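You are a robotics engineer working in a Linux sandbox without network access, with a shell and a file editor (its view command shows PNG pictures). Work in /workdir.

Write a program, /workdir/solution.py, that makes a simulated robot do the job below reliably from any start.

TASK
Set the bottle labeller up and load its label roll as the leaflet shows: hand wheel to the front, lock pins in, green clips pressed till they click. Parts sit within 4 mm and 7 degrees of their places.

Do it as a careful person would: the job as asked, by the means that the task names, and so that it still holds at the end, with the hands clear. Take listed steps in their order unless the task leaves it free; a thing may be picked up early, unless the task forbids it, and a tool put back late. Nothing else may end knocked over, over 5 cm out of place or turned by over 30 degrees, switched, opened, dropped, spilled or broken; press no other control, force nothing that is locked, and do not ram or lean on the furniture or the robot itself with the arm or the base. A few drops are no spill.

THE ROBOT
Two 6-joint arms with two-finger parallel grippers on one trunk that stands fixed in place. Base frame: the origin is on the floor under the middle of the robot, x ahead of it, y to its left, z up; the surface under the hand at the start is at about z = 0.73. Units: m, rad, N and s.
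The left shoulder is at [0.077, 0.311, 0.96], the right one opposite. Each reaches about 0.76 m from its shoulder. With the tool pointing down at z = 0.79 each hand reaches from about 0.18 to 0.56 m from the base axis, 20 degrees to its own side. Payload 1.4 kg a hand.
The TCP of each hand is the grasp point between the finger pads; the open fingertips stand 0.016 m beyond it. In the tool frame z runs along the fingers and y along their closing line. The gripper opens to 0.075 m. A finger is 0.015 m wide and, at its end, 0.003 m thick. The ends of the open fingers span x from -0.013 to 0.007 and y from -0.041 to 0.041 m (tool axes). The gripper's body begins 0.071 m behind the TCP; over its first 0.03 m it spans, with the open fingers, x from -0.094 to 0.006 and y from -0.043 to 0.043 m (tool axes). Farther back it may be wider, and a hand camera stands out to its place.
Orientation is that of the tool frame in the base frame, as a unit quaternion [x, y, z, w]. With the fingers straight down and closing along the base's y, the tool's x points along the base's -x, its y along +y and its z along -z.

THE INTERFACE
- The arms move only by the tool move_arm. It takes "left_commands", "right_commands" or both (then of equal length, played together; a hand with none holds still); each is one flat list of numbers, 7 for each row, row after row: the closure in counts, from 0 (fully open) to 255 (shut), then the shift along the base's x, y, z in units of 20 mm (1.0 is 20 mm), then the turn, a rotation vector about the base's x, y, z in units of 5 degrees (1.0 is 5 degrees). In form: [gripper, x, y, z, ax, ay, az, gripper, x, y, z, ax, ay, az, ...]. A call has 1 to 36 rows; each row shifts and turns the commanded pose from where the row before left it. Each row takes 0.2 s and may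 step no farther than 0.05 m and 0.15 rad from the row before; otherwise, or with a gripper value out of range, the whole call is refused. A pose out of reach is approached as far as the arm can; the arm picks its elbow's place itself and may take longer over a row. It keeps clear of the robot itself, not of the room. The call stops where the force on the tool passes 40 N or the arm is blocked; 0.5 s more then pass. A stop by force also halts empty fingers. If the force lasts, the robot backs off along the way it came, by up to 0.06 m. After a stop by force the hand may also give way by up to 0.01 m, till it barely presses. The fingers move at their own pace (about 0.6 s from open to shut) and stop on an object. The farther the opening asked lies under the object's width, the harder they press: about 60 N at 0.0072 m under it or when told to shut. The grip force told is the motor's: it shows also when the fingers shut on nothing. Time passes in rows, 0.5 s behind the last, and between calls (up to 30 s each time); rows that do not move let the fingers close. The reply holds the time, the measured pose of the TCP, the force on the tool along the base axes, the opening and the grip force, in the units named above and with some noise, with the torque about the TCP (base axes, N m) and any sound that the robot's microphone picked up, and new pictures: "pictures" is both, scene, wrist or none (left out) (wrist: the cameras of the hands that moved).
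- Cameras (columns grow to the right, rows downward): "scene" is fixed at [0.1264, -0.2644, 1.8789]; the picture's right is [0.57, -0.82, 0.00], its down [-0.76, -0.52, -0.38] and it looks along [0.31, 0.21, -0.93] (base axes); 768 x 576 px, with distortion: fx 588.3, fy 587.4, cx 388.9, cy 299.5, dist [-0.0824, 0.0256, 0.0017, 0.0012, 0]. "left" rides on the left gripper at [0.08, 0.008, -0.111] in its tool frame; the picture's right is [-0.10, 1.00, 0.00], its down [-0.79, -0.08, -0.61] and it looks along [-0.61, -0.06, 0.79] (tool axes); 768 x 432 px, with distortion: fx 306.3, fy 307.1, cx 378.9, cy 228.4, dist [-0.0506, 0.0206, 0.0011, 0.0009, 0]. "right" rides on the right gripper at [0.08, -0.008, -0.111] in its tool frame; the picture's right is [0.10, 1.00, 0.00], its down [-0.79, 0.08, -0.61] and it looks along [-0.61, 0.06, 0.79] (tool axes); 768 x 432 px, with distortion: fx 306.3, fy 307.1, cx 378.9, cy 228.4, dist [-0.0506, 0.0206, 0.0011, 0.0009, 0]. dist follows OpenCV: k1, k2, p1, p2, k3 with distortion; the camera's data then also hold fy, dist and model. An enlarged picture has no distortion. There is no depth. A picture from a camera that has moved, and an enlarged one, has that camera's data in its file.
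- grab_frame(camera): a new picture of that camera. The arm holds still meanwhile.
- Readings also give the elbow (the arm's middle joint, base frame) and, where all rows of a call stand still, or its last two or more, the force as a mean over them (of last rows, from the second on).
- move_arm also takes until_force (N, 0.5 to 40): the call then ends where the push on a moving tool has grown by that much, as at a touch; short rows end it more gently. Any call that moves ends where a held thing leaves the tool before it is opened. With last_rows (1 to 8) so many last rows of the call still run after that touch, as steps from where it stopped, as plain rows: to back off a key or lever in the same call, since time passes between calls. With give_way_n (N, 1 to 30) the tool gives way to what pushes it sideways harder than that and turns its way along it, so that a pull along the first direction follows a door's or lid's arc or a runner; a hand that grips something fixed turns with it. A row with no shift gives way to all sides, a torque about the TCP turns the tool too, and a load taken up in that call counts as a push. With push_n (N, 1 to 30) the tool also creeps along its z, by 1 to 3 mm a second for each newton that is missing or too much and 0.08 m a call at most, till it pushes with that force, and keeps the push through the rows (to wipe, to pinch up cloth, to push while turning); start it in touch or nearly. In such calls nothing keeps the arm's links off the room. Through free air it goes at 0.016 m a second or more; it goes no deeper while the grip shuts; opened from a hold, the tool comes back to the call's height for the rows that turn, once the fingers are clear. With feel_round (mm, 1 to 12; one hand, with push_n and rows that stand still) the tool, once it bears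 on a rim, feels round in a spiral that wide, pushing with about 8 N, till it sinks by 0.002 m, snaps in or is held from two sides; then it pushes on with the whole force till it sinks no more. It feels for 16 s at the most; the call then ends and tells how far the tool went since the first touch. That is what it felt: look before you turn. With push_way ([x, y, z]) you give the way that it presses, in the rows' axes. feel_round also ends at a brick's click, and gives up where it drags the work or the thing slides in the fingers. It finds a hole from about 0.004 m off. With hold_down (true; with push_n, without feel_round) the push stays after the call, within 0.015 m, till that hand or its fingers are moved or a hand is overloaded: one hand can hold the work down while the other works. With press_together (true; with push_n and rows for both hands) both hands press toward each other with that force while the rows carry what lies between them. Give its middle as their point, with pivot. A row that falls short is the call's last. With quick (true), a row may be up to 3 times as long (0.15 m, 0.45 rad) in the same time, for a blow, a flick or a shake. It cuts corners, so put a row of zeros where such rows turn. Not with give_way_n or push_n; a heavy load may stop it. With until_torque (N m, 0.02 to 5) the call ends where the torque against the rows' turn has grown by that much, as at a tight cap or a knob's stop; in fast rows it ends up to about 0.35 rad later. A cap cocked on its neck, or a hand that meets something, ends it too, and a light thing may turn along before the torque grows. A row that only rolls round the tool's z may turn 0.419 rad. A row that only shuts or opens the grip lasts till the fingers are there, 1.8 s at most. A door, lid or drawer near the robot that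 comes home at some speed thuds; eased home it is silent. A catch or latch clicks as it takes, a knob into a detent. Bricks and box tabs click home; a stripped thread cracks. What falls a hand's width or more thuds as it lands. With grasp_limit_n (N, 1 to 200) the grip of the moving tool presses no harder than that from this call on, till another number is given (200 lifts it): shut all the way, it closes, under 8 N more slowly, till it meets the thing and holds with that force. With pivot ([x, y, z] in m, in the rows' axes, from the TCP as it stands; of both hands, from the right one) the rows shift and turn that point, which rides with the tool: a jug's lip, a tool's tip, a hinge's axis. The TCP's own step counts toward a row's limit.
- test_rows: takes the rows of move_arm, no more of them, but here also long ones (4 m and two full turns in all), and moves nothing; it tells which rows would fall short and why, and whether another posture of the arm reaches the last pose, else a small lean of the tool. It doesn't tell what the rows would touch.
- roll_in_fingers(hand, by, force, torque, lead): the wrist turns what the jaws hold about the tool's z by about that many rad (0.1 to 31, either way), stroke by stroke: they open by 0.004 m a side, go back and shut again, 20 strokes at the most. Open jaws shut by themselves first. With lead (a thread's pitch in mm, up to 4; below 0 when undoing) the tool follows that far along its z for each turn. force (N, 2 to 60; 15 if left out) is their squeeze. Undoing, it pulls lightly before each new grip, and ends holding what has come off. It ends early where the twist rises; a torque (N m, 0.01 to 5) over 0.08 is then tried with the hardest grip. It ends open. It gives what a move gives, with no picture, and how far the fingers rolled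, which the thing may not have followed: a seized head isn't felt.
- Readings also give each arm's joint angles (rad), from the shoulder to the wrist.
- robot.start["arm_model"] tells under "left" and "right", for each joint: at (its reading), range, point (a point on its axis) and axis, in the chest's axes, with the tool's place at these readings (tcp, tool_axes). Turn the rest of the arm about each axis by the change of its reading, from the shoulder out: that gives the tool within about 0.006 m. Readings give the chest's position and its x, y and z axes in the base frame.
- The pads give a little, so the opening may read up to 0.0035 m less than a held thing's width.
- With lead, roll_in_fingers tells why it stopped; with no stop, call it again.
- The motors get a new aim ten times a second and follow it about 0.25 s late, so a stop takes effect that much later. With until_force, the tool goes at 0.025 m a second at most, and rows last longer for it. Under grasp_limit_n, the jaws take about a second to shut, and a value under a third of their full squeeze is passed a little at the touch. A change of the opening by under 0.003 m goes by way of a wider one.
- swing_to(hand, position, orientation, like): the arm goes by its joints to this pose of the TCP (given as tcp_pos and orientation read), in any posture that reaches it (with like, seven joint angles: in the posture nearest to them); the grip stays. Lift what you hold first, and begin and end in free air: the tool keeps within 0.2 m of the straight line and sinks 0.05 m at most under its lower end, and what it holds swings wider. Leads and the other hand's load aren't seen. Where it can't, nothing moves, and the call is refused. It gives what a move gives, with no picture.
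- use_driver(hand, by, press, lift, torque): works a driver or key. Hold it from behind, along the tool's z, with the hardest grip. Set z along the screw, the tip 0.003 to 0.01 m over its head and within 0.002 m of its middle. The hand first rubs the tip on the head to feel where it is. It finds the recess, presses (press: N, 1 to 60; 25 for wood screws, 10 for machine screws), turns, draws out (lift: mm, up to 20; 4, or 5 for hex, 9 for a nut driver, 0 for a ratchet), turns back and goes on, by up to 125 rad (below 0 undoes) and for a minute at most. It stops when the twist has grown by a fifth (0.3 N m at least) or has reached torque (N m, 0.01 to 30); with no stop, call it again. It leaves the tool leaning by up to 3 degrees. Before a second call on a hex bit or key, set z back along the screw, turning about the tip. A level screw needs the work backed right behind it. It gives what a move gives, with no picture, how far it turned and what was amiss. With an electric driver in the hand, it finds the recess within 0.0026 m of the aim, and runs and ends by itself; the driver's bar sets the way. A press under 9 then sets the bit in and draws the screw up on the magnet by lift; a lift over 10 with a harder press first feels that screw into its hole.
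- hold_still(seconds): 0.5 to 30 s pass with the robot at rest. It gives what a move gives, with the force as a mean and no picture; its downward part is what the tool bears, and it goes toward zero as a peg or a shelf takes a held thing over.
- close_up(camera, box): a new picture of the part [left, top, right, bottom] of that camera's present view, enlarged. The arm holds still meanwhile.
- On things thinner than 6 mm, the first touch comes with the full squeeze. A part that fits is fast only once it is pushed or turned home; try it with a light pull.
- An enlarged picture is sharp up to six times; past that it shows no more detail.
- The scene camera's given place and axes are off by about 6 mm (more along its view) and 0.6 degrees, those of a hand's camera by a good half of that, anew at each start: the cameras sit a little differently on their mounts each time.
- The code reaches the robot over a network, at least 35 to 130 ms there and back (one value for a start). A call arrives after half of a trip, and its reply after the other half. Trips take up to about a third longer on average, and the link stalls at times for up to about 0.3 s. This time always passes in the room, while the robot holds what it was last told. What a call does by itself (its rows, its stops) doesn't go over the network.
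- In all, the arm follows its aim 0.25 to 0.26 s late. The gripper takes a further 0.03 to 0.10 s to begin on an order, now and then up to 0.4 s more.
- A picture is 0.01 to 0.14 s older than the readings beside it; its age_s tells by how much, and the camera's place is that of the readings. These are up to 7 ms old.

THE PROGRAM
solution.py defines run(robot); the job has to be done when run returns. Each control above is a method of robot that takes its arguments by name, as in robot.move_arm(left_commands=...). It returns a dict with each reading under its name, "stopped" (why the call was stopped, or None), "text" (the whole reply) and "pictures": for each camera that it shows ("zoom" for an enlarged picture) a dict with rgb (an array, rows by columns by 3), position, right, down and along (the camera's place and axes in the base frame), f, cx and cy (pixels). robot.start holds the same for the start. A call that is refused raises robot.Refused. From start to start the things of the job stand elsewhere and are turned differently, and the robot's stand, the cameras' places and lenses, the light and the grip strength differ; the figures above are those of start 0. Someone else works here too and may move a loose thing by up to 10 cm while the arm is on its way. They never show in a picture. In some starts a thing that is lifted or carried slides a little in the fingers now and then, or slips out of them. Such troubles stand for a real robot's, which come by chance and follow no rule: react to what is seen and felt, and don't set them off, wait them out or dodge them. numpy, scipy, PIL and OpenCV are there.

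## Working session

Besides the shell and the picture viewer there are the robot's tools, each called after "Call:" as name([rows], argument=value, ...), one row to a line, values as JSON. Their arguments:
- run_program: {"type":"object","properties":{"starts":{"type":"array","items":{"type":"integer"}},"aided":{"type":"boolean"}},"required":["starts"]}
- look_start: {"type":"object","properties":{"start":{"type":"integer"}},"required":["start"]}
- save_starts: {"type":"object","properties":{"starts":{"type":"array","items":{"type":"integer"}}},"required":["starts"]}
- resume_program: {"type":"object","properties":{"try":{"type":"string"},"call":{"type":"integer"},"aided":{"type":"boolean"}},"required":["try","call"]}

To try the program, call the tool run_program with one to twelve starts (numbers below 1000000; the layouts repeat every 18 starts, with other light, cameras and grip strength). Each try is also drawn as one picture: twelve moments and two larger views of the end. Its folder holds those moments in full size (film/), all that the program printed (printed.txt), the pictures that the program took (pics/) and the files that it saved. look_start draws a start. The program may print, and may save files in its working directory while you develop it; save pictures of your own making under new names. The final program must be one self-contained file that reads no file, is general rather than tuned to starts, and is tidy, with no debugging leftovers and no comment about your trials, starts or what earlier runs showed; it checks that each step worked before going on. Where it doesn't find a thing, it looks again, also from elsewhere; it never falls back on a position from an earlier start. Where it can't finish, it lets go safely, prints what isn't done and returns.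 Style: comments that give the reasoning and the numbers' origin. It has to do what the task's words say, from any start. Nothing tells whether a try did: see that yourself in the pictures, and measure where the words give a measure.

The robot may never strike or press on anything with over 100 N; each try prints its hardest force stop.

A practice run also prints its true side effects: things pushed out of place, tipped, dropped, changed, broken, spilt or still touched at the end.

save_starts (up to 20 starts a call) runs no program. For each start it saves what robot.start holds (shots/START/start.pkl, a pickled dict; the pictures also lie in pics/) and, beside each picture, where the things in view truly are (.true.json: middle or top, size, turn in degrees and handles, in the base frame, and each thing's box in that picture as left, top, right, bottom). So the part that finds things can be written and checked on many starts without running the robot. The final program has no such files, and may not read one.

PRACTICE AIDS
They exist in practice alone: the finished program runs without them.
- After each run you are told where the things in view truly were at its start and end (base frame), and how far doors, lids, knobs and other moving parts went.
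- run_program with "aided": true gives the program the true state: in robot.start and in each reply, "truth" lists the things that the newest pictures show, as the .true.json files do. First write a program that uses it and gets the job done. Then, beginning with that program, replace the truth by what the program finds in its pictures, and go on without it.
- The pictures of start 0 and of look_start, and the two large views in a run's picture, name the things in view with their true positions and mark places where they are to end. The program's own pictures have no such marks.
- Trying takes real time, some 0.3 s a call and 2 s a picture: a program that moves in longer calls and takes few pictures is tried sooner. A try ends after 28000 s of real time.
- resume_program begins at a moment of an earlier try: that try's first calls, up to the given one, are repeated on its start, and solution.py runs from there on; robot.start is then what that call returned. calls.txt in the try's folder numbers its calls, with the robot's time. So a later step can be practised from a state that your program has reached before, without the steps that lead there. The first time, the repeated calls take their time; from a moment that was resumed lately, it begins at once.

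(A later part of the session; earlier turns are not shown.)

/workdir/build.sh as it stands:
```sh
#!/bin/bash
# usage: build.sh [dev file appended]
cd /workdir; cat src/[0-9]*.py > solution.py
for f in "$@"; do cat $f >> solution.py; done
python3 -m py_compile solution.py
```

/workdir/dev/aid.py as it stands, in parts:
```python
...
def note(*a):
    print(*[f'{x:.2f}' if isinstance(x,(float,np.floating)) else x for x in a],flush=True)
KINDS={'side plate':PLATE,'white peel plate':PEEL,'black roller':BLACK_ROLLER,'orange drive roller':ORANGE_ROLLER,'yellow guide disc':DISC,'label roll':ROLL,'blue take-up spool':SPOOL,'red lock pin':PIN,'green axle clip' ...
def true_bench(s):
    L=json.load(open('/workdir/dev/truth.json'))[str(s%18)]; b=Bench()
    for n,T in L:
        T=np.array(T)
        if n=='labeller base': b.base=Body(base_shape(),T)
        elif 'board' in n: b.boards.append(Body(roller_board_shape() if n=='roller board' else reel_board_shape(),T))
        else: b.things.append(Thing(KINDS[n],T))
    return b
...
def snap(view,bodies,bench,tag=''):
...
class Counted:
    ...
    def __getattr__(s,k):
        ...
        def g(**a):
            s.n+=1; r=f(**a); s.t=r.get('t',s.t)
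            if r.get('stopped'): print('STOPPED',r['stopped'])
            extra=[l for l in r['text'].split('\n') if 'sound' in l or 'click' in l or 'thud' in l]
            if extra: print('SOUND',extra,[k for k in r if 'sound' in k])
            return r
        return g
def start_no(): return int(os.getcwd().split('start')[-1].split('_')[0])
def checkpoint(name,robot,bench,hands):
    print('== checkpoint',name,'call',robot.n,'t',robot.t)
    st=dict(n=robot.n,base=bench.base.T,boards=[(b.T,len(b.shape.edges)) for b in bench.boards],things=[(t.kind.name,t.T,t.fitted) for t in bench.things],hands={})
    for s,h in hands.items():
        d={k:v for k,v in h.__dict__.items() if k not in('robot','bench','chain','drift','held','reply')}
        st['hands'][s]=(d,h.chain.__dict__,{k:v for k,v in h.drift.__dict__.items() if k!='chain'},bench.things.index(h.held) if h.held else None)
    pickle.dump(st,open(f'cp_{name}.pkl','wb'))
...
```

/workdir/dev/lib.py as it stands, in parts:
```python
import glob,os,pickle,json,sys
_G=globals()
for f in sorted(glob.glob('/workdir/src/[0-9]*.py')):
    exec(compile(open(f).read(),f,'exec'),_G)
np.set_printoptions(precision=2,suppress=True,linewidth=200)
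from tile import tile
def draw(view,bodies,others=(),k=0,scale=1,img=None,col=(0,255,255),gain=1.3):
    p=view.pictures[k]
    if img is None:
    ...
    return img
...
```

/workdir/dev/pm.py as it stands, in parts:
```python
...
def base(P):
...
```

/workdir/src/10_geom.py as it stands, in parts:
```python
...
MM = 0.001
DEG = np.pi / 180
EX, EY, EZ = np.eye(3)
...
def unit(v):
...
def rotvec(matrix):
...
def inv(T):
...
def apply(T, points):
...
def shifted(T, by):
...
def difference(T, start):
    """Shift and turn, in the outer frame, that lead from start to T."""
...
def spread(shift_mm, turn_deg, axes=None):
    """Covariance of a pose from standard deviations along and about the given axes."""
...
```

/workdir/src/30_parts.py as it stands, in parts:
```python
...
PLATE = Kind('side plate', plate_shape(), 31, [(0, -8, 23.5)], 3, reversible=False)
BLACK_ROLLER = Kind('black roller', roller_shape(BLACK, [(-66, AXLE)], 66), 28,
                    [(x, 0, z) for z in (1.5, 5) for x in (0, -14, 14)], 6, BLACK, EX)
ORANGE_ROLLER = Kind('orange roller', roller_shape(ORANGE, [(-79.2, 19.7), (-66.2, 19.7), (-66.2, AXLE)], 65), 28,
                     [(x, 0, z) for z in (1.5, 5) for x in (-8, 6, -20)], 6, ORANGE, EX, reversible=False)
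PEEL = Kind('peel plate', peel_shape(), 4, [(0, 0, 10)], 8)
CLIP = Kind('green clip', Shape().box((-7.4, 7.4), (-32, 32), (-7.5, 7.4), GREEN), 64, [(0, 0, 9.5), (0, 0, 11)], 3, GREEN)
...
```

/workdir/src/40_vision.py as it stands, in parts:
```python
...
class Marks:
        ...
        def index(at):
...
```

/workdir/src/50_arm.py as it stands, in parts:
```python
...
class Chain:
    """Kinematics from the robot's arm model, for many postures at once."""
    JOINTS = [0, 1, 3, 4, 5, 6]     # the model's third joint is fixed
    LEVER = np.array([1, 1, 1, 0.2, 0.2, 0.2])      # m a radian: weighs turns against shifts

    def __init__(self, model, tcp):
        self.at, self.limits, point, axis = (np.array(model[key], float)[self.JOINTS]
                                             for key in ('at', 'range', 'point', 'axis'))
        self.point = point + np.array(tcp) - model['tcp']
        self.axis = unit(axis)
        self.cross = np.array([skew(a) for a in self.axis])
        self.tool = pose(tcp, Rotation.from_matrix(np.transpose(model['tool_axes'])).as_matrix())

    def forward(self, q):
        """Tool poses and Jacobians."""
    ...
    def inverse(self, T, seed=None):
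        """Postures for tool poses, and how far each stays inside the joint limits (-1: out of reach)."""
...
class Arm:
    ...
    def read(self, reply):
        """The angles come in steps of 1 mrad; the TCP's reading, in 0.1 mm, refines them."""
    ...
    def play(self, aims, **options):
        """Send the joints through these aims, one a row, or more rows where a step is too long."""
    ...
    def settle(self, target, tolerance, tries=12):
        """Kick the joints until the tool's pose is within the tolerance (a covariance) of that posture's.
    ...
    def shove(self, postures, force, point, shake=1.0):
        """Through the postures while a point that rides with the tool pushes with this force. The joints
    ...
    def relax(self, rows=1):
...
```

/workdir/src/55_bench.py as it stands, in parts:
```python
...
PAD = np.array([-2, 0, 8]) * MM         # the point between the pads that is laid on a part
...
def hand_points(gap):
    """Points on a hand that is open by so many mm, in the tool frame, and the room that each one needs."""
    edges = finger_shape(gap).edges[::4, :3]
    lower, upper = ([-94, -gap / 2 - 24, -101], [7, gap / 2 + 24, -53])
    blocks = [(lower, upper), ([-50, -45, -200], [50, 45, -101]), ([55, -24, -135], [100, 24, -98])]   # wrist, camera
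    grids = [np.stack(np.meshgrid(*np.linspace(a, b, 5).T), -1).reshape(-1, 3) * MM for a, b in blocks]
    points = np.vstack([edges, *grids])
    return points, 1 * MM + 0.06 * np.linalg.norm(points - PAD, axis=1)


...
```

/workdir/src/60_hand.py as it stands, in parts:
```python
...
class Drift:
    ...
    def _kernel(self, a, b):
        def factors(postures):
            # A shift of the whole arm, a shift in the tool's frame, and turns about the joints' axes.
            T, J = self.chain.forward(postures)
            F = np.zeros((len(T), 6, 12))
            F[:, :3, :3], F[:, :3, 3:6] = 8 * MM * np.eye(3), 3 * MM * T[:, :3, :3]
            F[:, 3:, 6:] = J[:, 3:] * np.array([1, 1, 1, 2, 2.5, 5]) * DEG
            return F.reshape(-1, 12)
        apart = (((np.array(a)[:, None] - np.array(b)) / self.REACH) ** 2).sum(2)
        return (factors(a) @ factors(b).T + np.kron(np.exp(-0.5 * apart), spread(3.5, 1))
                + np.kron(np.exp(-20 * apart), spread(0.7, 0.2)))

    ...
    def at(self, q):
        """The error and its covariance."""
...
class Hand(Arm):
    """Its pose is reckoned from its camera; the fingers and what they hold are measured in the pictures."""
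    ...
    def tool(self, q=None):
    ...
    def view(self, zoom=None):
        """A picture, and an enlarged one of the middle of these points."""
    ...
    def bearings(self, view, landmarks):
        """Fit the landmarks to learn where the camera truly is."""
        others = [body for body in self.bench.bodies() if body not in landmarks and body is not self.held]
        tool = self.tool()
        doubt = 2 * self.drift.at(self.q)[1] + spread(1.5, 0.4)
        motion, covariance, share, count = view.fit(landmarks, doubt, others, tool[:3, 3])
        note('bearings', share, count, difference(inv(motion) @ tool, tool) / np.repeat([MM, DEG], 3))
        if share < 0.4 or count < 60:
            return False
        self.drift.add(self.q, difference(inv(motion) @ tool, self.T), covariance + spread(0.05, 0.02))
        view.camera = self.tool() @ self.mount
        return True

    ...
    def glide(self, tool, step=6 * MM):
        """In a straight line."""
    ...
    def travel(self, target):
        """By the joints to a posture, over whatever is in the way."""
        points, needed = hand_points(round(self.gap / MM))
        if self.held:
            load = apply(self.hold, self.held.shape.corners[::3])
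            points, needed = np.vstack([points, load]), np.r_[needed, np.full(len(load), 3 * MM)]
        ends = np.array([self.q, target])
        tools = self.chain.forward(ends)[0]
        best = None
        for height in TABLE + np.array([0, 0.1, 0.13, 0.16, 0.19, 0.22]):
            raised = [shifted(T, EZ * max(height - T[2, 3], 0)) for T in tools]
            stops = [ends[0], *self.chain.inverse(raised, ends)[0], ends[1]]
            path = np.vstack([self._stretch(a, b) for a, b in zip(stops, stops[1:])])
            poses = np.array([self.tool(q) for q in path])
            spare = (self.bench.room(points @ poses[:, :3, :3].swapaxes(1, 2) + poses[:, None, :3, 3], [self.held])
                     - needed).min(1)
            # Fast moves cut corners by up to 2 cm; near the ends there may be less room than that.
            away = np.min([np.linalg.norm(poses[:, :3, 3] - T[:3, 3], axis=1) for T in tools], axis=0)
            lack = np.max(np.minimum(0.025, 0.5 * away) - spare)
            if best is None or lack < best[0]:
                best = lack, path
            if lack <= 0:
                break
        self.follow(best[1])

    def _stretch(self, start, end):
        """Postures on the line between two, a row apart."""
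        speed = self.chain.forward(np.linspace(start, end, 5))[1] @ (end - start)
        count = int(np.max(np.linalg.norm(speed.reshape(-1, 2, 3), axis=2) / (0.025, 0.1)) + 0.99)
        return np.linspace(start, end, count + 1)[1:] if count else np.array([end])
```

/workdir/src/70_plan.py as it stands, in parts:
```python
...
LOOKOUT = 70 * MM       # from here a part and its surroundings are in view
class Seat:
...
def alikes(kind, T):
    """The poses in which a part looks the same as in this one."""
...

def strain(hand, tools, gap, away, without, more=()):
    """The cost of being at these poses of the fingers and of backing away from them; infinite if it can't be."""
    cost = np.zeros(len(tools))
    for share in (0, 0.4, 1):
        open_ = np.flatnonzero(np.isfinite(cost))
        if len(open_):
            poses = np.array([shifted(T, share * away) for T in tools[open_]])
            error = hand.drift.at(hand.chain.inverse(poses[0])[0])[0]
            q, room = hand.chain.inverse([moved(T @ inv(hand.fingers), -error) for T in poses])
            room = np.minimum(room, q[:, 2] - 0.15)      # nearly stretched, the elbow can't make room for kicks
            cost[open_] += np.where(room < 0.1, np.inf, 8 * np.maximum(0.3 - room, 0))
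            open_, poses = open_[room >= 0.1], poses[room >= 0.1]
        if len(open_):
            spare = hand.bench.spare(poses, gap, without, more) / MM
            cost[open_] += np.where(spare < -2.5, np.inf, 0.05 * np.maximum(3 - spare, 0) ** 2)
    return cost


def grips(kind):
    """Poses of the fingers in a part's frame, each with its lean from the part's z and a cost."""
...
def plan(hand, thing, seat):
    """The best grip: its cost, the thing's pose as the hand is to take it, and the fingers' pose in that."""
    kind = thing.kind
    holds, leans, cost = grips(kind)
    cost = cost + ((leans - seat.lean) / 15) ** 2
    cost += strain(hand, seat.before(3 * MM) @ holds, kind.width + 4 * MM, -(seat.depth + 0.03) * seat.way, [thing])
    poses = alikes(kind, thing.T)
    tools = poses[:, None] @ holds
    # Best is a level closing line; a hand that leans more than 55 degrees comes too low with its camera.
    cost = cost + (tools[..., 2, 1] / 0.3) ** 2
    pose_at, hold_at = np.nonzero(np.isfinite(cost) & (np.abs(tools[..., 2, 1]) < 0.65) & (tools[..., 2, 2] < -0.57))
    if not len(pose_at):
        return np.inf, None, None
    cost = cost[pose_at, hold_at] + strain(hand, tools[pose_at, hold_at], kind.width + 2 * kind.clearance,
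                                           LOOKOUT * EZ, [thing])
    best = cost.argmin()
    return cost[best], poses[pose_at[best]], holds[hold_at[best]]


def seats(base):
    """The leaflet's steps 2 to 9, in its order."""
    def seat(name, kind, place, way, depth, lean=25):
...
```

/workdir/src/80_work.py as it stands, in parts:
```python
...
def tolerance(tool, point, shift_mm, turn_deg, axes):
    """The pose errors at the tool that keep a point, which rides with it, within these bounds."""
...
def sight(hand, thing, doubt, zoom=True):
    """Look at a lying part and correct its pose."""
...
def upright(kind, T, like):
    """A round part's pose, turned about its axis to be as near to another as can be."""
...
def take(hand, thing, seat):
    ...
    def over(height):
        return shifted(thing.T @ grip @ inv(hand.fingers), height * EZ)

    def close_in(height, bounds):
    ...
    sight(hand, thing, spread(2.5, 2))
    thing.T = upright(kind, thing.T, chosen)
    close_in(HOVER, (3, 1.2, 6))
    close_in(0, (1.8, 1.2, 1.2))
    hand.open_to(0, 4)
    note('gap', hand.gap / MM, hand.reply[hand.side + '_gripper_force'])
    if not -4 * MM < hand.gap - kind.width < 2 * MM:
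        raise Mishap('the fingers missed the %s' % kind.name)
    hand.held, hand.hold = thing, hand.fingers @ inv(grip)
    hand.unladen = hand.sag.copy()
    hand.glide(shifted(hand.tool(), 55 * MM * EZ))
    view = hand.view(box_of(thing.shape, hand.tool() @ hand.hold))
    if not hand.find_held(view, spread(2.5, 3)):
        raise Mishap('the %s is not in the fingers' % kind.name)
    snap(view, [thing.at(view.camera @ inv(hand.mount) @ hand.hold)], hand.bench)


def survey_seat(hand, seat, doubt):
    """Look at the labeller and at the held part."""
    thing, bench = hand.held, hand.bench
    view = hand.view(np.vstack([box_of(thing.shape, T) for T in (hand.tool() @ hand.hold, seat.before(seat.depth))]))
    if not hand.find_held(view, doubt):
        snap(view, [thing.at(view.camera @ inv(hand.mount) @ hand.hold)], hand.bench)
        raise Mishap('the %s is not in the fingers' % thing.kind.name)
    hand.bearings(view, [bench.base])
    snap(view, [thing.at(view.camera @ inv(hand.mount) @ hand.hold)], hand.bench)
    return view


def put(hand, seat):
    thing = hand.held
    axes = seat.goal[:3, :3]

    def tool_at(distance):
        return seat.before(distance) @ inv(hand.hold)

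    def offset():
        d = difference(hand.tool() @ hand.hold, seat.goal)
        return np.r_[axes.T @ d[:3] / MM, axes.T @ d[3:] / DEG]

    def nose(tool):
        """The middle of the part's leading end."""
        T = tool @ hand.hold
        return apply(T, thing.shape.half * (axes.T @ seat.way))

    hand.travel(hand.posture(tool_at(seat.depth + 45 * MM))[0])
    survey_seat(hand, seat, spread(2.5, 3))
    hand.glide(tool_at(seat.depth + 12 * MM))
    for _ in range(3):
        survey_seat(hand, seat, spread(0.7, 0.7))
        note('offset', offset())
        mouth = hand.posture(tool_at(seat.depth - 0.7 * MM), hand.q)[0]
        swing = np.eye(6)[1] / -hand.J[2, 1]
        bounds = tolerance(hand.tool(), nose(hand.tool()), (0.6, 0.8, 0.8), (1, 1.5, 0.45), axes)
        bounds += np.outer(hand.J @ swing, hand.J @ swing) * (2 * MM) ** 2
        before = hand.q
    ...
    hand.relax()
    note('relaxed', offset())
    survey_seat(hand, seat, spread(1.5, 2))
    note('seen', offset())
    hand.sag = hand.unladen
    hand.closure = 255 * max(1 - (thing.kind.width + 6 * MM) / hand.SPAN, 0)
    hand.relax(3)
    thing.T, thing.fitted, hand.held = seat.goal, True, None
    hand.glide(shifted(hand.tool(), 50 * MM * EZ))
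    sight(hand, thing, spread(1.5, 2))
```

```bash
cd /workdir; python3 - <<'E'
import re
def sub(f,a,b):
    s=open(f).read(); assert s.count(a)==1,(f,a,s.count(a)); open(f,'w').write(s.replace(a,b))
sub('src/50_arm.py',"""        self.point = point + np.array(tcp) - model['tcp']
""","""        self.limits[2, 0] = self.STRAIGHTEST
        self.point = point + np.array(tcp) - model['tcp']
""")
sub('src/50_arm.py',"""# m a radian: weighs turns against shifts
""","""# m a radian: weighs turns against shifts
    # With a straighter elbow the tool strays centimetres from its readings; from EASY on it keeps to them.
    STRAIGHTEST, EASY = 0.65, 1.15
""")
sub('src/70_plan.py',"""            room = np.minimum(room, q[:, 2] - 0.15)      # nearly stretched, the elbow can't make room for kicks
            cost[open_] += np.where(room < 0.1, np.inf, 8 * np.maximum(0.3 - room, 0))
""","""            elbow = np.minimum(q[:, 2], hand.chain.inverse(poses, q)[0][:, 2] + 0.15)
            cost[open_] += np.where(room < 0.1, np.inf, 8 * np.maximum(0.3 - room, 0)
                                    + 15 * np.maximum(Chain.EASY - elbow, 0) ** 2)
""")
sub('src/70_plan.py',"""def strain(hand, tools, gap, away, without, more=()):""","""def retreat(tools):
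    \"\"\"The way up from a grip: it slants back with the hand, which spares reach.\"\"\"
    return unit(EZ - tools[..., :3, 2])


def strain(hand, tools, gap, away, without, more=()):""")
sub('src/70_plan.py',"""            poses = np.array([shifted(T, share * away) for T in tools[open_]])
""","""            poses = tools[open_]
            poses[:, :3, 3] += share * np.broadcast_to(away, (len(tools), 3))[open_]
""")
sub('src/70_plan.py',"""    cost = cost[pose_at, hold_at] + strain(hand, tools[pose_at, hold_at], kind.width + 2 * kind.clearance,
                                           LOOKOUT * EZ, [thing])
""","""    tools = tools[pose_at, hold_at]
    cost = cost[pose_at, hold_at] + strain(hand, tools, kind.width + 2 * kind.clearance, LOOKOUT * retreat(tools), [thing])
""")
sub('src/70_plan.py',"-(seat.depth + 0.03) * seat.way","-(seat.depth + 0.015) * seat.way")
sub('src/60_hand.py',"""            raised = [shifted(T, EZ * max(height - T[2, 3], 0)) for T in tools]
            stops = [ends[0], *self.chain.inverse(raised, ends)[0], ends[1]]
""","""            stops = [ends[0], *(self._raised(q, height) for q in ends), ends[1]]
""")
sub('src/60_hand.py',"""    def _stretch(self, start, end):""","""    def _raised(self, q, height):
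        \"\"\"The posture with the tool at least this high, drawn in as far as the elbow needs it.\"\"\"
        T = self.chain.forward(q)[0]
        inward = unit((self.chain.point[0] - T[:3, 3]) * (1, 1, 0))
        rise = max(height - T[2, 3], 0)
        postures, room = self.chain.inverse([shifted(T, rise * (EZ + k * inward)) for k in np.linspace(0, 1, 6)], q)
        return postures[np.argmax((room > 0) & (postures[:, 2] >= min(q[2], Chain.EASY) - 0.05))]

    def _stretch(self, start, end):""")
sub('src/60_hand.py',"spread(3.5, 1))","spread(5, 1.2))")
sub('src/60_hand.py',"if share < 0.4 or count < 60:","if share < 0.58 or count < 60:")
E
cd dev; (python3 t1.py 0 1 2 3 4 5 6 7 8 & python3 t1.py 9 10 11 12 13 14 15 16 17; wait) | sort -n
```

```text
0 plat:0.1/30/0 plat:0.0/25/0 roll:0.0/25/0 roll:0.0/25/0 plat:0.0/25/0 clip:-- clip:11.7/10/0 disc:0.8/45/0 roll:0.0/30/0 spoo:1.3/25/12 disc:0.0/30/0 pin:0.9/30/0 pin:0.0/35/0 17s
1 plat:0.1/30/0 plat:0.1/30/0 roll:0.0/25/0 roll:0.0/25/0 plat:0.0/25/0 clip:-- clip:2.5/25/0 disc:0.8/40/0 roll:0.0/30/0 spoo:0.0/30/0 disc:0.0/30/0 pin:0.9/30/0 pin:0.0/35/0 16s
2 plat:0.1/30/0 plat:0.0/25/0 roll:0.2/25/0 roll:4.7/10/-24 plat:0.0/25/0 clip:-- clip:8.6/15/0 disc:0.8/45/0 roll:0.0/30/0 spoo:0.0/30/0 disc:0.0/30/0 pin:0.9/30/0 pin:0.0/35/0 14s
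3 plat:0.0/25/0 plat:0.4/35/0 roll:1.5/20/12 roll:0.0/25/0 plat:0.0/25/0 clip:0.7/25/0 clip:1.5/35/0 disc:0.8/45/0 roll:0.0/30/0 spoo:4.0/40/0 disc:0.0/30/0 pin:0.9/30/0 pin:0.6/45/0 15s
4 plat:0.1/30/0 plat:0.1/30/0 roll:0.0/25/0 roll:0.0/25/0 plat:0.0/25/0 clip:-- clip:-- disc:0.8/45/0 roll:0.0/30/0 spoo:0.0/30/0 disc:0.0/30/0 pin:0.9/30/0 pin:0.0/35/0 16s
5 plat:0.0/25/0 plat:0.4/35/0 roll:0.0/25/0 roll:0.0/25/0 plat:0.0/25/0 clip:0.7/25/0 clip:-- disc:0.8/45/0 roll:0.0/30/0 spoo:5.6/40/-24 disc:0.0/30/0 pin:0.9/30/0 pin:0.6/45/0 16s
6 plat:0.1/30/0 plat:0.0/25/0 roll:0.0/25/0 roll:6.1/10/-12 plat:0.0/25/0 clip:-- clip:10.1/10/0 disc:0.8/45/0 roll:0.1/25/0 spoo:0.7/30/-12 disc:0.0/30/0 pin:0.9/30/0 pin:0.0/35/0 16s
7 plat:0.1/30/0 plat:0.1/30/0 roll:0.0/25/0 roll:0.0/25/0 plat:0.0/25/0 clip:-- clip:-- disc:0.8/45/0 roll:0.0/30/0 spoo:3.4/25/0 disc:0.0/30/0 pin:0.9/30/0 pin:0.0/35/0 15s
8 plat:0.2/30/0 plat:0.1/25/0 roll:0.0/25/0 roll:0.0/25/0 plat:0.1/30/0 clip:-- clip:-- disc:0.8/45/0 roll:0.0/30/0 spoo:0.1/30/0 disc:0.0/30/0 pin:0.9/30/0 pin:0.0/35/0 13s
9 plat:0.2/30/0 plat:0.0/25/0 roll:0.0/25/0 roll:0.0/25/0 plat:0.1/30/0 clip:-- clip:0.7/25/0 disc:0.8/45/0 roll:0.0/30/0 spoo:0.9/35/0 disc:0.0/30/0 pin:0.9/30/0 pin:0.0/35/0 16s
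10 plat:0.1/30/0 plat:0.1/30/0 roll:0.0/25/0 roll:0.0/25/0 plat:0.0/25/0 clip:1.7/25/0 clip:1.7/25/0 disc:0.8/45/0 roll:0.0/30/0 spoo:0.3/25/0 disc:0.0/30/0 pin:0.9/30/0 pin:0.0/35/0 18s
11 plat:0.1/30/0 plat:0.1/30/0 roll:0.0/25/0 roll:3.3/10/12 plat:0.0/25/0 clip:1.2/25/0 clip:-- disc:0.8/45/0 roll:0.0/30/0 spoo:0.0/30/0 disc:0.0/30/0 pin:0.9/30/0 pin:0.0/35/0 13s
12 plat:0.0/25/0 plat:0.1/30/0 roll:1.5/20/12 roll:0.0/25/0 plat:0.0/25/0 clip:-- clip:-- disc:0.8/45/0 roll:0.1/25/0 spoo:0.2/35/0 disc:0.0/30/0 pin:0.9/30/0 pin:0.0/35/0 14s
13 plat:0.0/25/0 plat:0.2/30/0 roll:0.0/25/0 roll:-- plat:0.0/25/0 clip:7.4/15/0 clip:11.5/15/0 disc:0.8/45/0 roll:0.0/30/0 spoo:1.2/45/0 disc:0.0/30/0 pin:0.9/30/0 pin:0.6/45/0 16s
14 plat:0.1/30/0 plat:0.0/25/0 roll:0.0/25/0 roll:0.0/25/0 plat:0.0/25/0 clip:-- clip:2.5/15/0 disc:0.8/45/0 roll:0.0/30/0 spoo:0.0/30/0 disc:0.0/30/0 pin:0.9/30/0 pin:0.0/35/0 18s
15 plat:0.0/25/0 plat:0.1/30/0 roll:1.3/20/0 roll:0.0/25/0 plat:0.0/25/0 clip:1.3/25/0 clip:-- disc:0.8/45/0 roll:0.0/30/0 spoo:0.2/35/0 disc:0.0/30/0 pin:0.9/30/0 pin:0.0/35/0 14s
16 plat:0.1/30/0 plat:0.1/30/0 roll:1.5/20/12 roll:0.2/25/0 plat:0.0/25/0 clip:0.9/30/0 clip:-- disc:0.8/45/0 roll:0.0/30/0 spoo:0.1/30/0 disc:0.0/30/0 pin:0.9/30/0 pin:0.0/35/0 15s
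17 plat:0.1/30/0 plat:1.0/40/0 roll:0.0/25/0 roll:0.0/25/0 plat:0.0/25/0 clip:0.8/25/0 clip:-- disc:0.8/45/0 roll:0.0/30/0 spoo:1.2/45/0 disc:0.0/30/0 pin:0.9/30/0 pin:0.6/45/0 15s
```

```bash
cd /workdir/dev; cat > t4.py <<'E'
from lib import *
exec(open('aid.py').read())
for s in map(int,sys.argv[1:]):
    b=true_bench(s)
    for t in b.things:
        if t.kind in (PLATE,PEEL,BLACK_ROLLER,ORANGE_ROLLER): t.T=shifted(t.T,EZ)
    for t in b.things:
        if t.kind is CLIP:
            rb=[x for x in b.boards if x.T[1,3]<b.base.T[1,3]][0]
            L=inv(rb.T)@t.T
            print(s,L[:3,3]*1e3,rotvec(L[:3,:3])/DEG, t.T[:3,3]*1e3)
            holds,leans,c=grips(CLIP)
            for T in alikes(CLIP,t.T):
              if T[0,0]>0:
                pts,need=hand_points(70)
                for i in (5,20):
                    P=apply(T@holds[i],pts); r=b.room(P,[t])-need
                    print('    ',leans[i],r.min()*1e3,pts[r.argmin()]*1e3,apply(inv(rb.T),P[r.argmin()])*1e3)
E
python3 t4.py 0 1 4 5
```

```text
0 [60. 68. 15.] [0. 0. 0.] [ 500. -177.  745.]
     25 -2.5415364319894747 [  6.  -37.7  15.5] [55.9 30.3 14.3]
     25 -2.5415364319894747 [  6.  -37.7  15.5] [55.9 30.3 15.8]
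0 [118.  68.  15.] [0. 0. 0.] [ 558. -177.  745.]
     25 -2.5415364319894747 [  6.  -37.7  15.5] [113.9  30.3  14.3]
     25 -2.5415364319894747 [  6.  -37.7  15.5] [113.9  30.3  15.8]
1 [60. 68. 15.] [0. 0. 0.] [ 550. -277.  745.]
     25 -2.54153643198953 [  6.  -37.7  15.5] [55.9 30.3 14.3]
     25 -2.54153643198953 [  6.  -37.7  15.5] [55.9 30.3 15.8]
1 [124.  98.  15.] [  0.   0. 149.] [ 614. -247.  745.]
     25 2.9677951497502226 [  6.  -37.7  15.5] [101.1  67.8  14.3]
     25 4.467795149750169 [  6.  -37.7  15.5] [101.1  67.8  15.8]
4 [60. 68. 15.] [0. 0. 0.] [ 550. -277.  745.]
     25 -2.54153643198953 [  6.  -37.7  15.5] [55.9 30.3 14.3]
     25 -2.54153643198953 [  6.  -37.7  15.5] [55.9 30.3 15.8]
4 [118.  68.  15.] [0. 0. 0.] [ 608. -277.  745.]
     25 -2.54153643198953 [  6.  -37.7  15.5] [113.9  30.3  14.3]
     25 -2.54153643198953 [  6.  -37.7  15.5] [113.9  30.3  15.8]
5 [63.8 90.8 15.5] [  0.   0. -17.] [ 554. -354.  745.]
     25 3.4677951497501676 [  6.  -37.7  15.5] [48.9 56.  14.8]
     25 4.967795149750114 [  6.  -37.7  15.5] [48.9 56.  16.3]
5 [117.8  67.8  15.5] [0. 0. 0.] [ 608. -377.  745.]
     25 -2.741536431989508 [  6.  -37.7  15.5] [113.7  30.1  14.8]
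     25 -2.741536431989508 [  6.  -37.7  15.5] [113.7  30.1  16.3]
```

```bash
cd /workdir; cat > dev/ed.py <<'E'
def sub(f,a,b):
    f='/workdir/'+f; s=open(f).read(); assert s.count(a)==1,(f,a,s.count(a)); open(f,'w').write(s.replace(a,b))
def between(f,a,b,new):
    """replace from marker a (inclusive) up to marker b (exclusive; None = end)"""
    f='/workdir/'+f; s=open(f).read(); assert s.count(a)==1,(f,a,s.count(a)); i=s.index(a); j=len(s) if b is None else s.index(b,i+len(a)); open(f,'w').write(s[:i]+new+s[j:])
E
PYTHONPATH=dev python3 - <<'E'
from ed import *
sub('src/55_bench.py',"np.linalg.norm(points - PAD, axis=1)","np.linalg.norm((points - PAD)[:, ::2], axis=1)")
sub('src/80_work.py',"""        return shifted(thing.T @ grip @ inv(hand.fingers), height * EZ)
""","""        tool = thing.T @ grip @ inv(hand.fingers)
        return shifted(tool, height * retreat(tool))
""")
sub('src/80_work.py',"hand.glide(shifted(hand.tool(), 55 * MM * EZ))","""hand.glide(shifted(hand.tool(), 15 * MM * EZ))
    hand.glide(shifted(hand.tool(), 35 * MM * retreat(hand.tool())))""")
sub('src/80_work.py',"seat.depth + 45 * MM","seat.depth + 25 * MM")
sub('src/80_work.py',"seat.depth + 12 * MM","seat.depth + 8 * MM")
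sub('src/80_work.py',"hand.glide(shifted(hand.tool(), 50 * MM * EZ))","""hand.glide(shifted(hand.tool(), 40 * MM * retreat(hand.tool())))""")
sub('src/80_work.py',"""    hand.bearings(view, [bench.base])
    snap(view, [thing.at(view.camera @ inv(hand.mount) @ hand.hold)], hand.bench)
""","""    hand.bearings(view, [bench.base])
    snap(view, [thing.at(view.camera @ inv(hand.mount) @ hand.hold)], hand.bench)
    check(hand, hand.tool() @ hand.hold, thing.kind)
""")
sub('dev/aid.py',"""            if r.get('stopped')""","""            if r.get('truth'): s.truth=r['truth']
            if r.get('stopped')""")
sub('dev/aid.py',"def start_no()","""def check(hand,T,kind):
    L=[np.array(t['centre']) for t in getattr(hand.robot,'truth',[]) if KINDS.get(t['name']) is kind]
    c=apply(T,kind.shape.middle)
    if L: print('   truth-est',(min(L,key=lambda p:np.linalg.norm(p-c))-c)*1e3,'elbow %.2f'%hand.q[2])
def start_no()""")
E
cat > dev/e2.py <<'E'
def run(robot):
    robot=Counted(robot); b=true_bench(start_no())
    H={s:Hand(robot,s,b) for s in ('left','right')}
    S=seats(b.base.T); h=H['right']
    for k in (0,1):
        th=min([x for x in b.things if x.kind is S[k].kind and not x.fitted],key=lambda x:x.T[0,3])
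        take(h,th,S[k]); checkpoint('t%d'%k,robot,b,H)
        put(h,S[k]); checkpoint('p%d'%k,robot,b,H)
E
./build.sh dev/aid.py dev/e2.py
```

```text
(no output)
```

Call:
run_program(starts=[1], aided=true)

```text
start 1: the program ran to its end; ended at 139 s after 114 calls; force stops 0; side effects: none; picture: runs/015_start1/film.png
truly, at the start (base frame, m): yellow guide disc middle [0.389, 0.324, 0.772], turned -87.0 degrees; yellow guide disc middle [0.469, 0.327, 0.772], turned -87.0 degrees; label roll middle [0.489, 0.235, 0.767], turned -153.0 degrees; blue take-up spool middle [0.34, 0.108, 0.75], turned 167.0 degrees; red lock pin middle [0.578, 0.357, 0.77], turned -87.0 degrees; red lock pin middle [0.58, 0.302, 0.77], turned -87.0 degrees; side plate middle [0.55, -0.38, 0.765], turned -90.0 degrees; side plate middle [0.608, -0.38, 0.765], turned -90.0 degrees; orange drive roller middle [0.48, -0.45, 0.752], turned 155.0 degrees; black roller middle [0.351, -0.05, 0.744], turned 19.0 degrees; white peel plate middle [0.43, -0.273, 0.756], turned -90.0 degrees; green axle clip middle [0.55, -0.277, 0.745], turned -90.0 degrees; green axle clip middle [0.614, -0.247, 0.745], turned 59.0 degrees; labeller base middle [0.52, -0.025, 0.782], turned -90.0 degrees; reel board middle [0.496, 0.278, 0.748], turned -87.0 degrees; roller board middle [0.49, -0.345, 0.74], turned -90.0 degrees
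truly, at the end (base frame, m): yellow guide disc middle [0.389, 0.324, 0.772], turned -87.0 degrees; yellow guide disc middle [0.469, 0.327, 0.772], turned -87.0 degrees; label roll middle [0.489, 0.235, 0.767], turned -153.0 degrees; blue take-up spool middle [0.34, 0.108, 0.75], turned 167.0 degrees; red lock pin middle [0.578, 0.357, 0.77], turned -87.0 degrees; red lock pin middle [0.58, 0.302, 0.77], turned -87.0 degrees; side plate middle [0.589, -0.116, 0.767], turned -90.0 degrees; side plate middle [0.464, -0.12, 0.767], turned -90.0 degrees; orange drive roller middle [0.48, -0.45, 0.752], turned 155.0 degrees; black roller middle [0.351, -0.05, 0.744], turned 19.0 degrees; white peel plate middle [0.429, -0.273, 0.756], turned -90.0 degrees; green axle clip middle [0.549, -0.277, 0.745], turned -90.0 degrees; green axle clip middle [0.613, -0.247, 0.745], turned 58.0 degrees; labeller base middle [0.52, -0.025, 0.782], turned -90.0 degrees; roller board middle [0.489, -0.345, 0.74], turned -90.0 degrees; reel board middle [0.496, 0.278, 0.748], turned -87.0 degrees
   0.8 18.  -0.5  0.1 -0.4]
held 0.90 1031 [ 0.   0.  -0.  -0.  -0.1 -0. ]
bearings 0.83 1137 [-0.2  0.7  0.2 -0.3  0.2 -0.2]
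  snap 7
   truth-est [0.2 1.8 0.4] elbow 0.93
offset [ 2.8  1.2 18.1 -0.6  0.1 -0.5]
settled True [ 2.6  1.1 18.  -0.6  0.4 -0.3]
engaged [ 1.8  0.9 17.8 -0.7  0.4 -0.2]
shoved [10.7  1.2 11.9  0.4 -1.9 -0.3]
shoved [10.   3.6 -0.8 -0.2 -2.2  0.6]
shoved [10.8  1.  -1.3  0.3 -2.1  0.1]
relaxed [13.2  2.5 -0.7  0.4 -2.3  0.1]
held 0.89 1029 [ 0.4 -0.1  0.3 -0.3 -1.8 -0.2]
bearings 0.83 1517 [ 0.   0.9  1.  -0.2 -0.2 -0. ]
  snap 8
   truth-est [-0.7  0.8 -0.1] elbow 0.99
seen [13.7  3.2  0.6 -0.1 -4.4 -0.1]
fingers 0.98 [-0.7 -4.  -1.5]
bearings 0.78 985 [ 1.2 -0.2  0.6 -0.2  0.2 -0.6]
sight side plate 0.55 955 [ 9.2  3.2 -0.   0.9  1.  -4.3]
  snap 9
== checkpoint p0 call 64 t 77.3
plan 0.44 35.00
fingers 0.95 [-0.7 -4.1 -1.5]
bearings 0.89 368 [-1.  -0.9  2.9 -0.3 -0.1 -0.5]
sight side plate 0.86 309 [ 0.3  0.2  1.  -0.2 -0.9  0.1]
  snap 10
fingers 0.96 [-0.9 -4.  -1.2]
bearings 0.89 889 [-0.8 -1.3  1.1  0.3 -0.1  0.2]
sight side plate 0.86 975 [-0.4 -0.2 -0.1  0.1 -0.  -0.1]
  snap 11
close in True [ 0.6  0.8  3.4 -0.1 -0.4  0.2]
close in False [-1.2  0.   0.5 -0.2 -0.3  0.1]
gap 30.80 54.90
held 0.90 973 [ 1.   0.  -0.4 -0.   0.5 -0.1]
  snap 12
== checkpoint t1 call 89 t 108.6
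held 0.92 1083 [ 0.7 -0.  -6.2  0.1 -2.3  0.1]
bearings 0.80 1256 [-1.3 11.5  1.5 -0.7 -0.5 -0.3]
  snap 13
   truth-est [0.1 0.7 0.1] elbow 1.83
held 0.92 1081 [-0.   0.  -0.1 -0.   0.4  0. ]
bearings 0.82 997 [ 0.   0.7  0.2 -0.   0.1  0. ]
  snap 14
   truth-est [-0.1  0.1 -0.6] elbow 1.82
offset [ 0.1 -0.1 21.1 -0.4  0.3 -0.4]
settled True [ 2.   1.1 18.2  0.1  0.2 -0.1]
held 0.93 1082 [ 0.   0.   0.  -0.  -0.1 -0.1]
bearings 0.83 995 [ 0.1 -0.  -0.1 -0.1  0.   0.1]
  snap 15
   truth-est [ 0.9 -0.1 -0.6] elbow 1.82
offset [ 2.1  1.1 18.1  0.   0.  -0.1]
settled True [ 2.1  1.1 18.1  0.   0.  -0.1]
engaged [-1.1  1.4 10.2 -0.5  0.9  0.2]
shoved [ 0.8 -1.1 -0.3 -0.3  0.  -0.1]
shoved [ 0.1 -0.1 -0.3 -0.4  0.   0.2]
shoved [ 0.7 -1.4 -0.4 -0.4  0.  -0. ]
relaxed [ 1.1  0.2 -0.2 -0.2 -0.1  0. ]
held 0.82 1076 [-0.8 -0.   0.1 -0.   2.   0.2]
bearings 0.81 958 [-0.2 -1.5  0.   0.4 -0.5  0. ]
  snap 16
   truth-est [0.7 1.  0.3] elbow 1.85
seen [ 0.3 -1.   0.2  0.2  1.4  0.2]
fingers 0.96 [-1.1 -4.  -0.6]
bearings 0.81 1262 [ 0.7 -0.5 -0.2  0.2 -0.  -0.2]
sight side plate 0.91 935 [-0.2 -0.7  0.   0.1 -0.6  0.1]
  snap 17
== checkpoint p1 call 114 t 139.0
```

```bash
cd /workdir; head -42 runs/015_start1/printed.txt; cd runs/015_start1; python3 ../../dev/tile.py /workdir/pics/t.png 2 1 1 s004.jpg s007.jpg s008.jpg s015.jpg
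```

```text
plan 0.11 30.00
fingers 0.92 [-0.2 -4.1 -2.4]
bearings 0.77 529 [-4.7 -3.5 12.2 -3.5 -6.2  2.8]
sight side plate 0.86 280 [ 2.  -0.8 -0.9  0.7 -1.2  0.7]
  snap 1
fingers 0.93 [-0.3 -4.  -1.9]
bearings 0.91 656 [-1.4  2.3  0.5 -0.7 -0.3 -0.6]
sight side plate 0.91 916 [-1.8  0.6  1.7 -0.7  0.4 -0.6]
  snap 2
close in True [ 1.5  0.1  0.3  0.  -0.3 -0.4]
close in True [ 1.  -0.4  0.2 -0.1 -0.2 -0.3]
gap 30.30 55.10
held 0.88 1037 [-1.3  0.1 -1.  -0.1  0.3  0.1]
  snap 3
== checkpoint t0 call 13 t 20.6
held 0.87 1023 [ 0.1 -0.   0.  -0.  -0.4 -0. ]
bearings 0.72 1651 [-3.5  9.   0.5  0.8 -2.   1.3]
  snap 4
   truth-est [0.9 2.6 0.3] elbow 0.99
held 0.89 1031 [-0.3  0.  -0.1 -0.1  1.1 -0.2]
bearings 0.83 1133 [ 0.9  0.3 -0.5 -0.4  0.4 -0.7]
  snap 5
   truth-est [0.4 2.2 0.4] elbow 0.93
offset [-2.4 -0.2 24.1 -0.5  1.5 -0.8]
settled True [ 3.   1.  17.7 -0.6  0.5 -0.3]
held 0.90 1027 [ 0.2 -0.   0.1  0.  -0.7  0.1]
bearings 0.81 1145 [ 0.5  0.5  0.6 -0.2  0.1 -0.4]
  snap 6
   truth-est [-0.7  1.9  0.2] elbow 0.93
offset [ 3.7  1.1 18.3 -0.7 -0.2 -0.4]
settled False [ 3.   0.8 18.  -0.5  0.1 -0.4]
held 0.90 1031 [ 0.   0.  -0.  -0.  -0.1 -0. ]
bearings 0.83 1137 [-0.2  0.7  0.2 -0.3  0.2 -0.2]
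  snap 7
   truth-est [0.2 1.8 0.4] elbow 0.93
offset [ 2.8  1.2 18.1 -0.6  0.1 -0.5]
settled True [ 2.6  1.1 18.  -0.6  0.4 -0.3]
engaged [ 1.8  0.9 17.8 -0.7  0.4 -0.2]
shoved [10.7  1.2 11.9  0.4 -1.9 -0.3]
shoved [10.   3.6 -0.8 -0.2 -2.2  0.6]
shoved [10.8  1.  -1.3  0.3 -2.1  0.1]
relaxed [13.2  2.5 -0.7  0.4 -2.3  0.1]
```

View /workdir/pics/t.png

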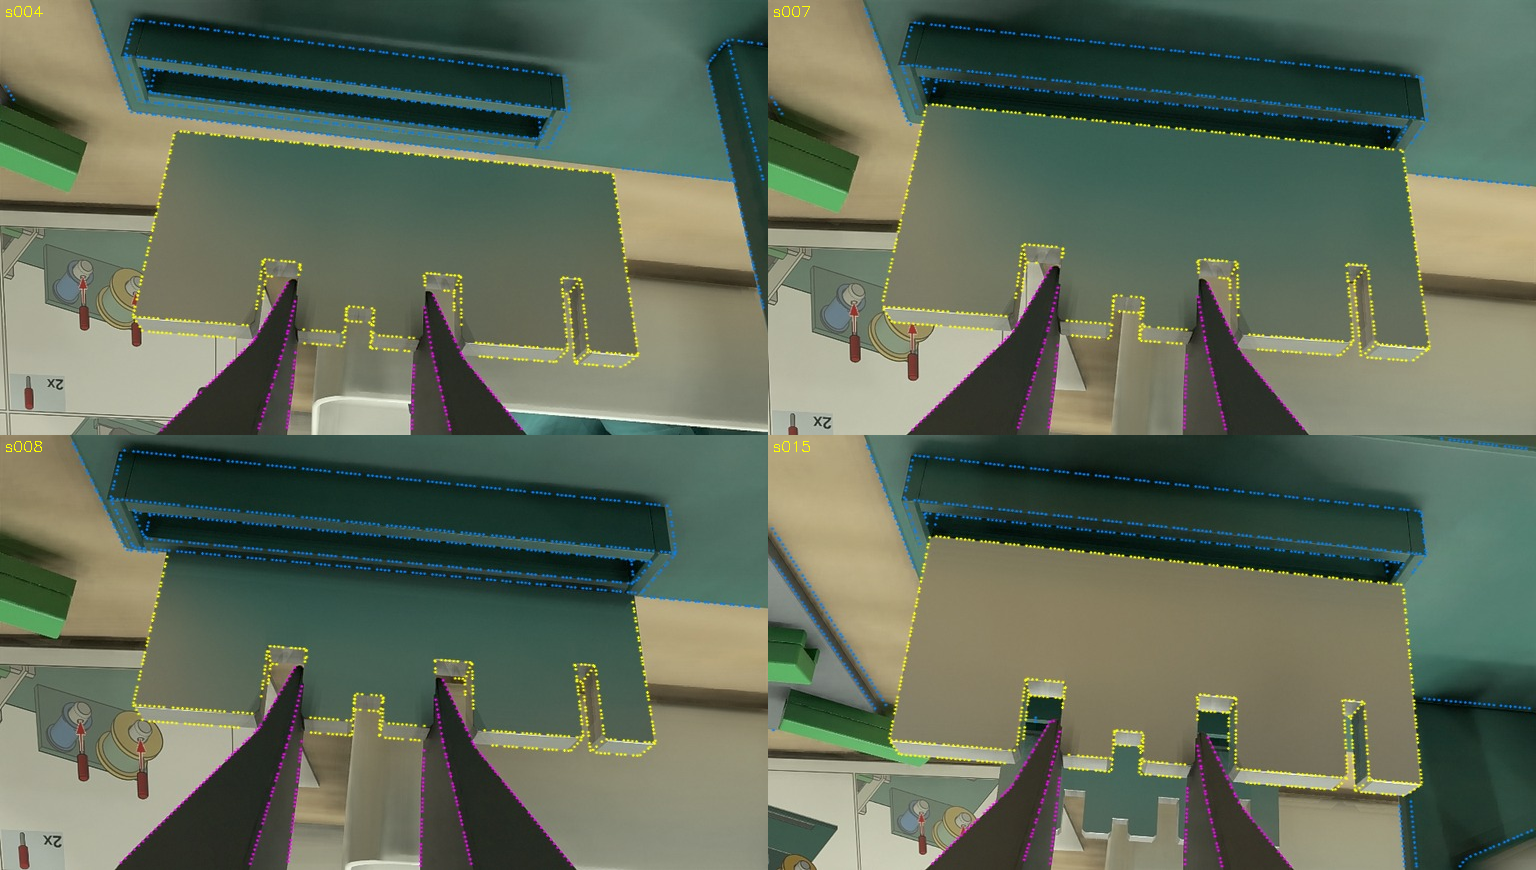

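```bash
cd /workdir; PYTHONPATH=dev python3 - <<'E'
from ed import *
between('src/80_work.py',"def put(hand, seat):",None,'''class Fitting:
    """The moves that bring a held part into its seat."""

    def __init__(self, hand, seat):
        self.hand, self.seat, self.thing = hand, seat, hand.held
        self.axes = seat.goal[:3, :3]

    def posture(self, distance, seed):
        """The posture that holds the part so far short of its goal."""
        hand = self.hand
        goal = upright(self.thing.kind, self.seat.before(distance), self.seat.goal @ self.grip @ inv(hand.fingers) @ hand.hold)
        return hand.posture(goal @ inv(hand.hold), seed)[0]

    def nose(self):
        """The middle of the part's leading end."""
        return apply(self.hand.tool() @ self.hand.hold, self.thing.shape.half * (self.axes.T @ self.seat.way))

    def offset(self):
        """From the goal to the part, in the labeller's axes."""
        T = self.hand.tool() @ self.hand.hold
        return np.kron(np.eye(2), self.axes.T) @ difference(T, upright(self.thing.kind, self.seat.goal, T))

    def short(self):
        return -self.offset()[:3] @ self.axes.T @ self.seat.way

    def report(self, what):
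        note(what, self.offset() / np.repeat([MM, DEG], 3))

    def line_up(self):
        """Come to rest just over the mouth, on the arc along which the shoulder alone swings the part in."""
        hand, seat = self.hand, self.seat
        for turn in range(4):
            survey_seat(hand, seat, spread(2.5, 3) if turn == 0 else spread(0.7, 0.7))
            mouth = self.posture(seat.depth - 0.7 * MM, hand.q)
            swing = np.eye(6)[1] / -hand.J[2, 1]
            bounds = tolerance(hand.tool(), self.nose(), (0.7, 0.8, 0.8), (1, 1.5, 0.45), self.axes)
            bounds += np.outer(hand.J @ swing, hand.J @ swing) * (2 * MM) ** 2
            target = mouth - 5 * MM * swing
            miss = hand.J @ (target - hand.q)
            self.report('line up')
            if miss @ np.linalg.solve(bounds, miss) < 2:
                break
            hand.settle(target, bounds)

    def engage(self):
        """Only the shoulder moves, in small steps, so that the other joints stay as they were set."""
        hand = self.hand
        aim = hand.q + hand.sag
        aim[1] += hand.BAND[1]
        while self.short() > self.seat.depth - 3 * MM and (aim - hand.q - hand.sag)[1] < hand.BAND[1] + 0.025:
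            aim[1] += 0.007
            hand.play([aim])
        self.report('engaged')

    def push(self):
        hand = self.hand
        for k in range(4):
            before = self.short()
            hand.shove(np.linspace(hand.q, self.posture(0, hand.q), 8), 3 * self.seat.way, self.nose())
            self.report('shoved')
            if before - self.short() < 0.5 * MM or self.short() < 0.7 * MM:
                break
        hand.relax()

    def seated(self):
        survey_seat(self.hand, self.seat, spread(1.5, 2))
        self.report('seen')
        return np.linalg.norm(self.offset()[:3]) < 3.5 * MM and self.short() < 1.5 * MM

    def run(self):
        hand, seat, thing = self.hand, self.seat, self.thing
        self.grip = hand.grip
        hand.travel(self.posture(seat.depth + 25 * MM, None))
        survey_seat(hand, seat, spread(3.5, 3))
        for attempt in range(4):
            hand.glide(hand.tool(self.posture(seat.depth + 8 * MM, hand.q)))
            self.line_up()
            self.engage()
            self.push()
            if self.seated():
                break
            hand.glide(shifted(hand.tool(), (self.short() - seat.depth - 8 * MM) * seat.way))
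        hand.sag = hand.unladen
        hand.closure = 255 * max(1 - (thing.kind.width + 6 * MM) / hand.SPAN, 0)
        hand.relax(3)
        thing.T, thing.fitted, hand.held = seat.goal, True, None
        hand.glide(shifted(hand.tool(), 40 * MM * retreat(hand.tool())))
        sight(hand, thing, spread(1.5, 2))
        note('FINAL', seat.name, difference(thing.T, upright(thing.kind, seat.goal, thing.T)) / np.repeat([MM, DEG], 3))


def put(hand, seat):
    Fitting(hand, seat).run()
''')
sub('src/80_work.py',"hand.held, hand.hold = thing, hand.fingers @ inv(grip)","hand.held, hand.hold, hand.grip = thing, hand.fingers @ inv(grip), grip")
E
cat > dev/e2.py <<'E'
def run(robot):
    robot=Counted(robot); b=true_bench(start_no())
    H={s:Hand(robot,s,b) for s in ('left','right')}
    S=seats(b.base.T); h=H['right']
    for k in range(5):
        th=min([x for x in b.things if x.kind is S[k].kind and not x.fitted],key=lambda x:x.T[0,3])
        take(h,th,S[k]); checkpoint('t%d'%k,robot,b,H)
        put(h,S[k]); checkpoint('p%d'%k,robot,b,H)
E
./build.sh dev/aid.py dev/e2.py
```

```text
(no output)
```

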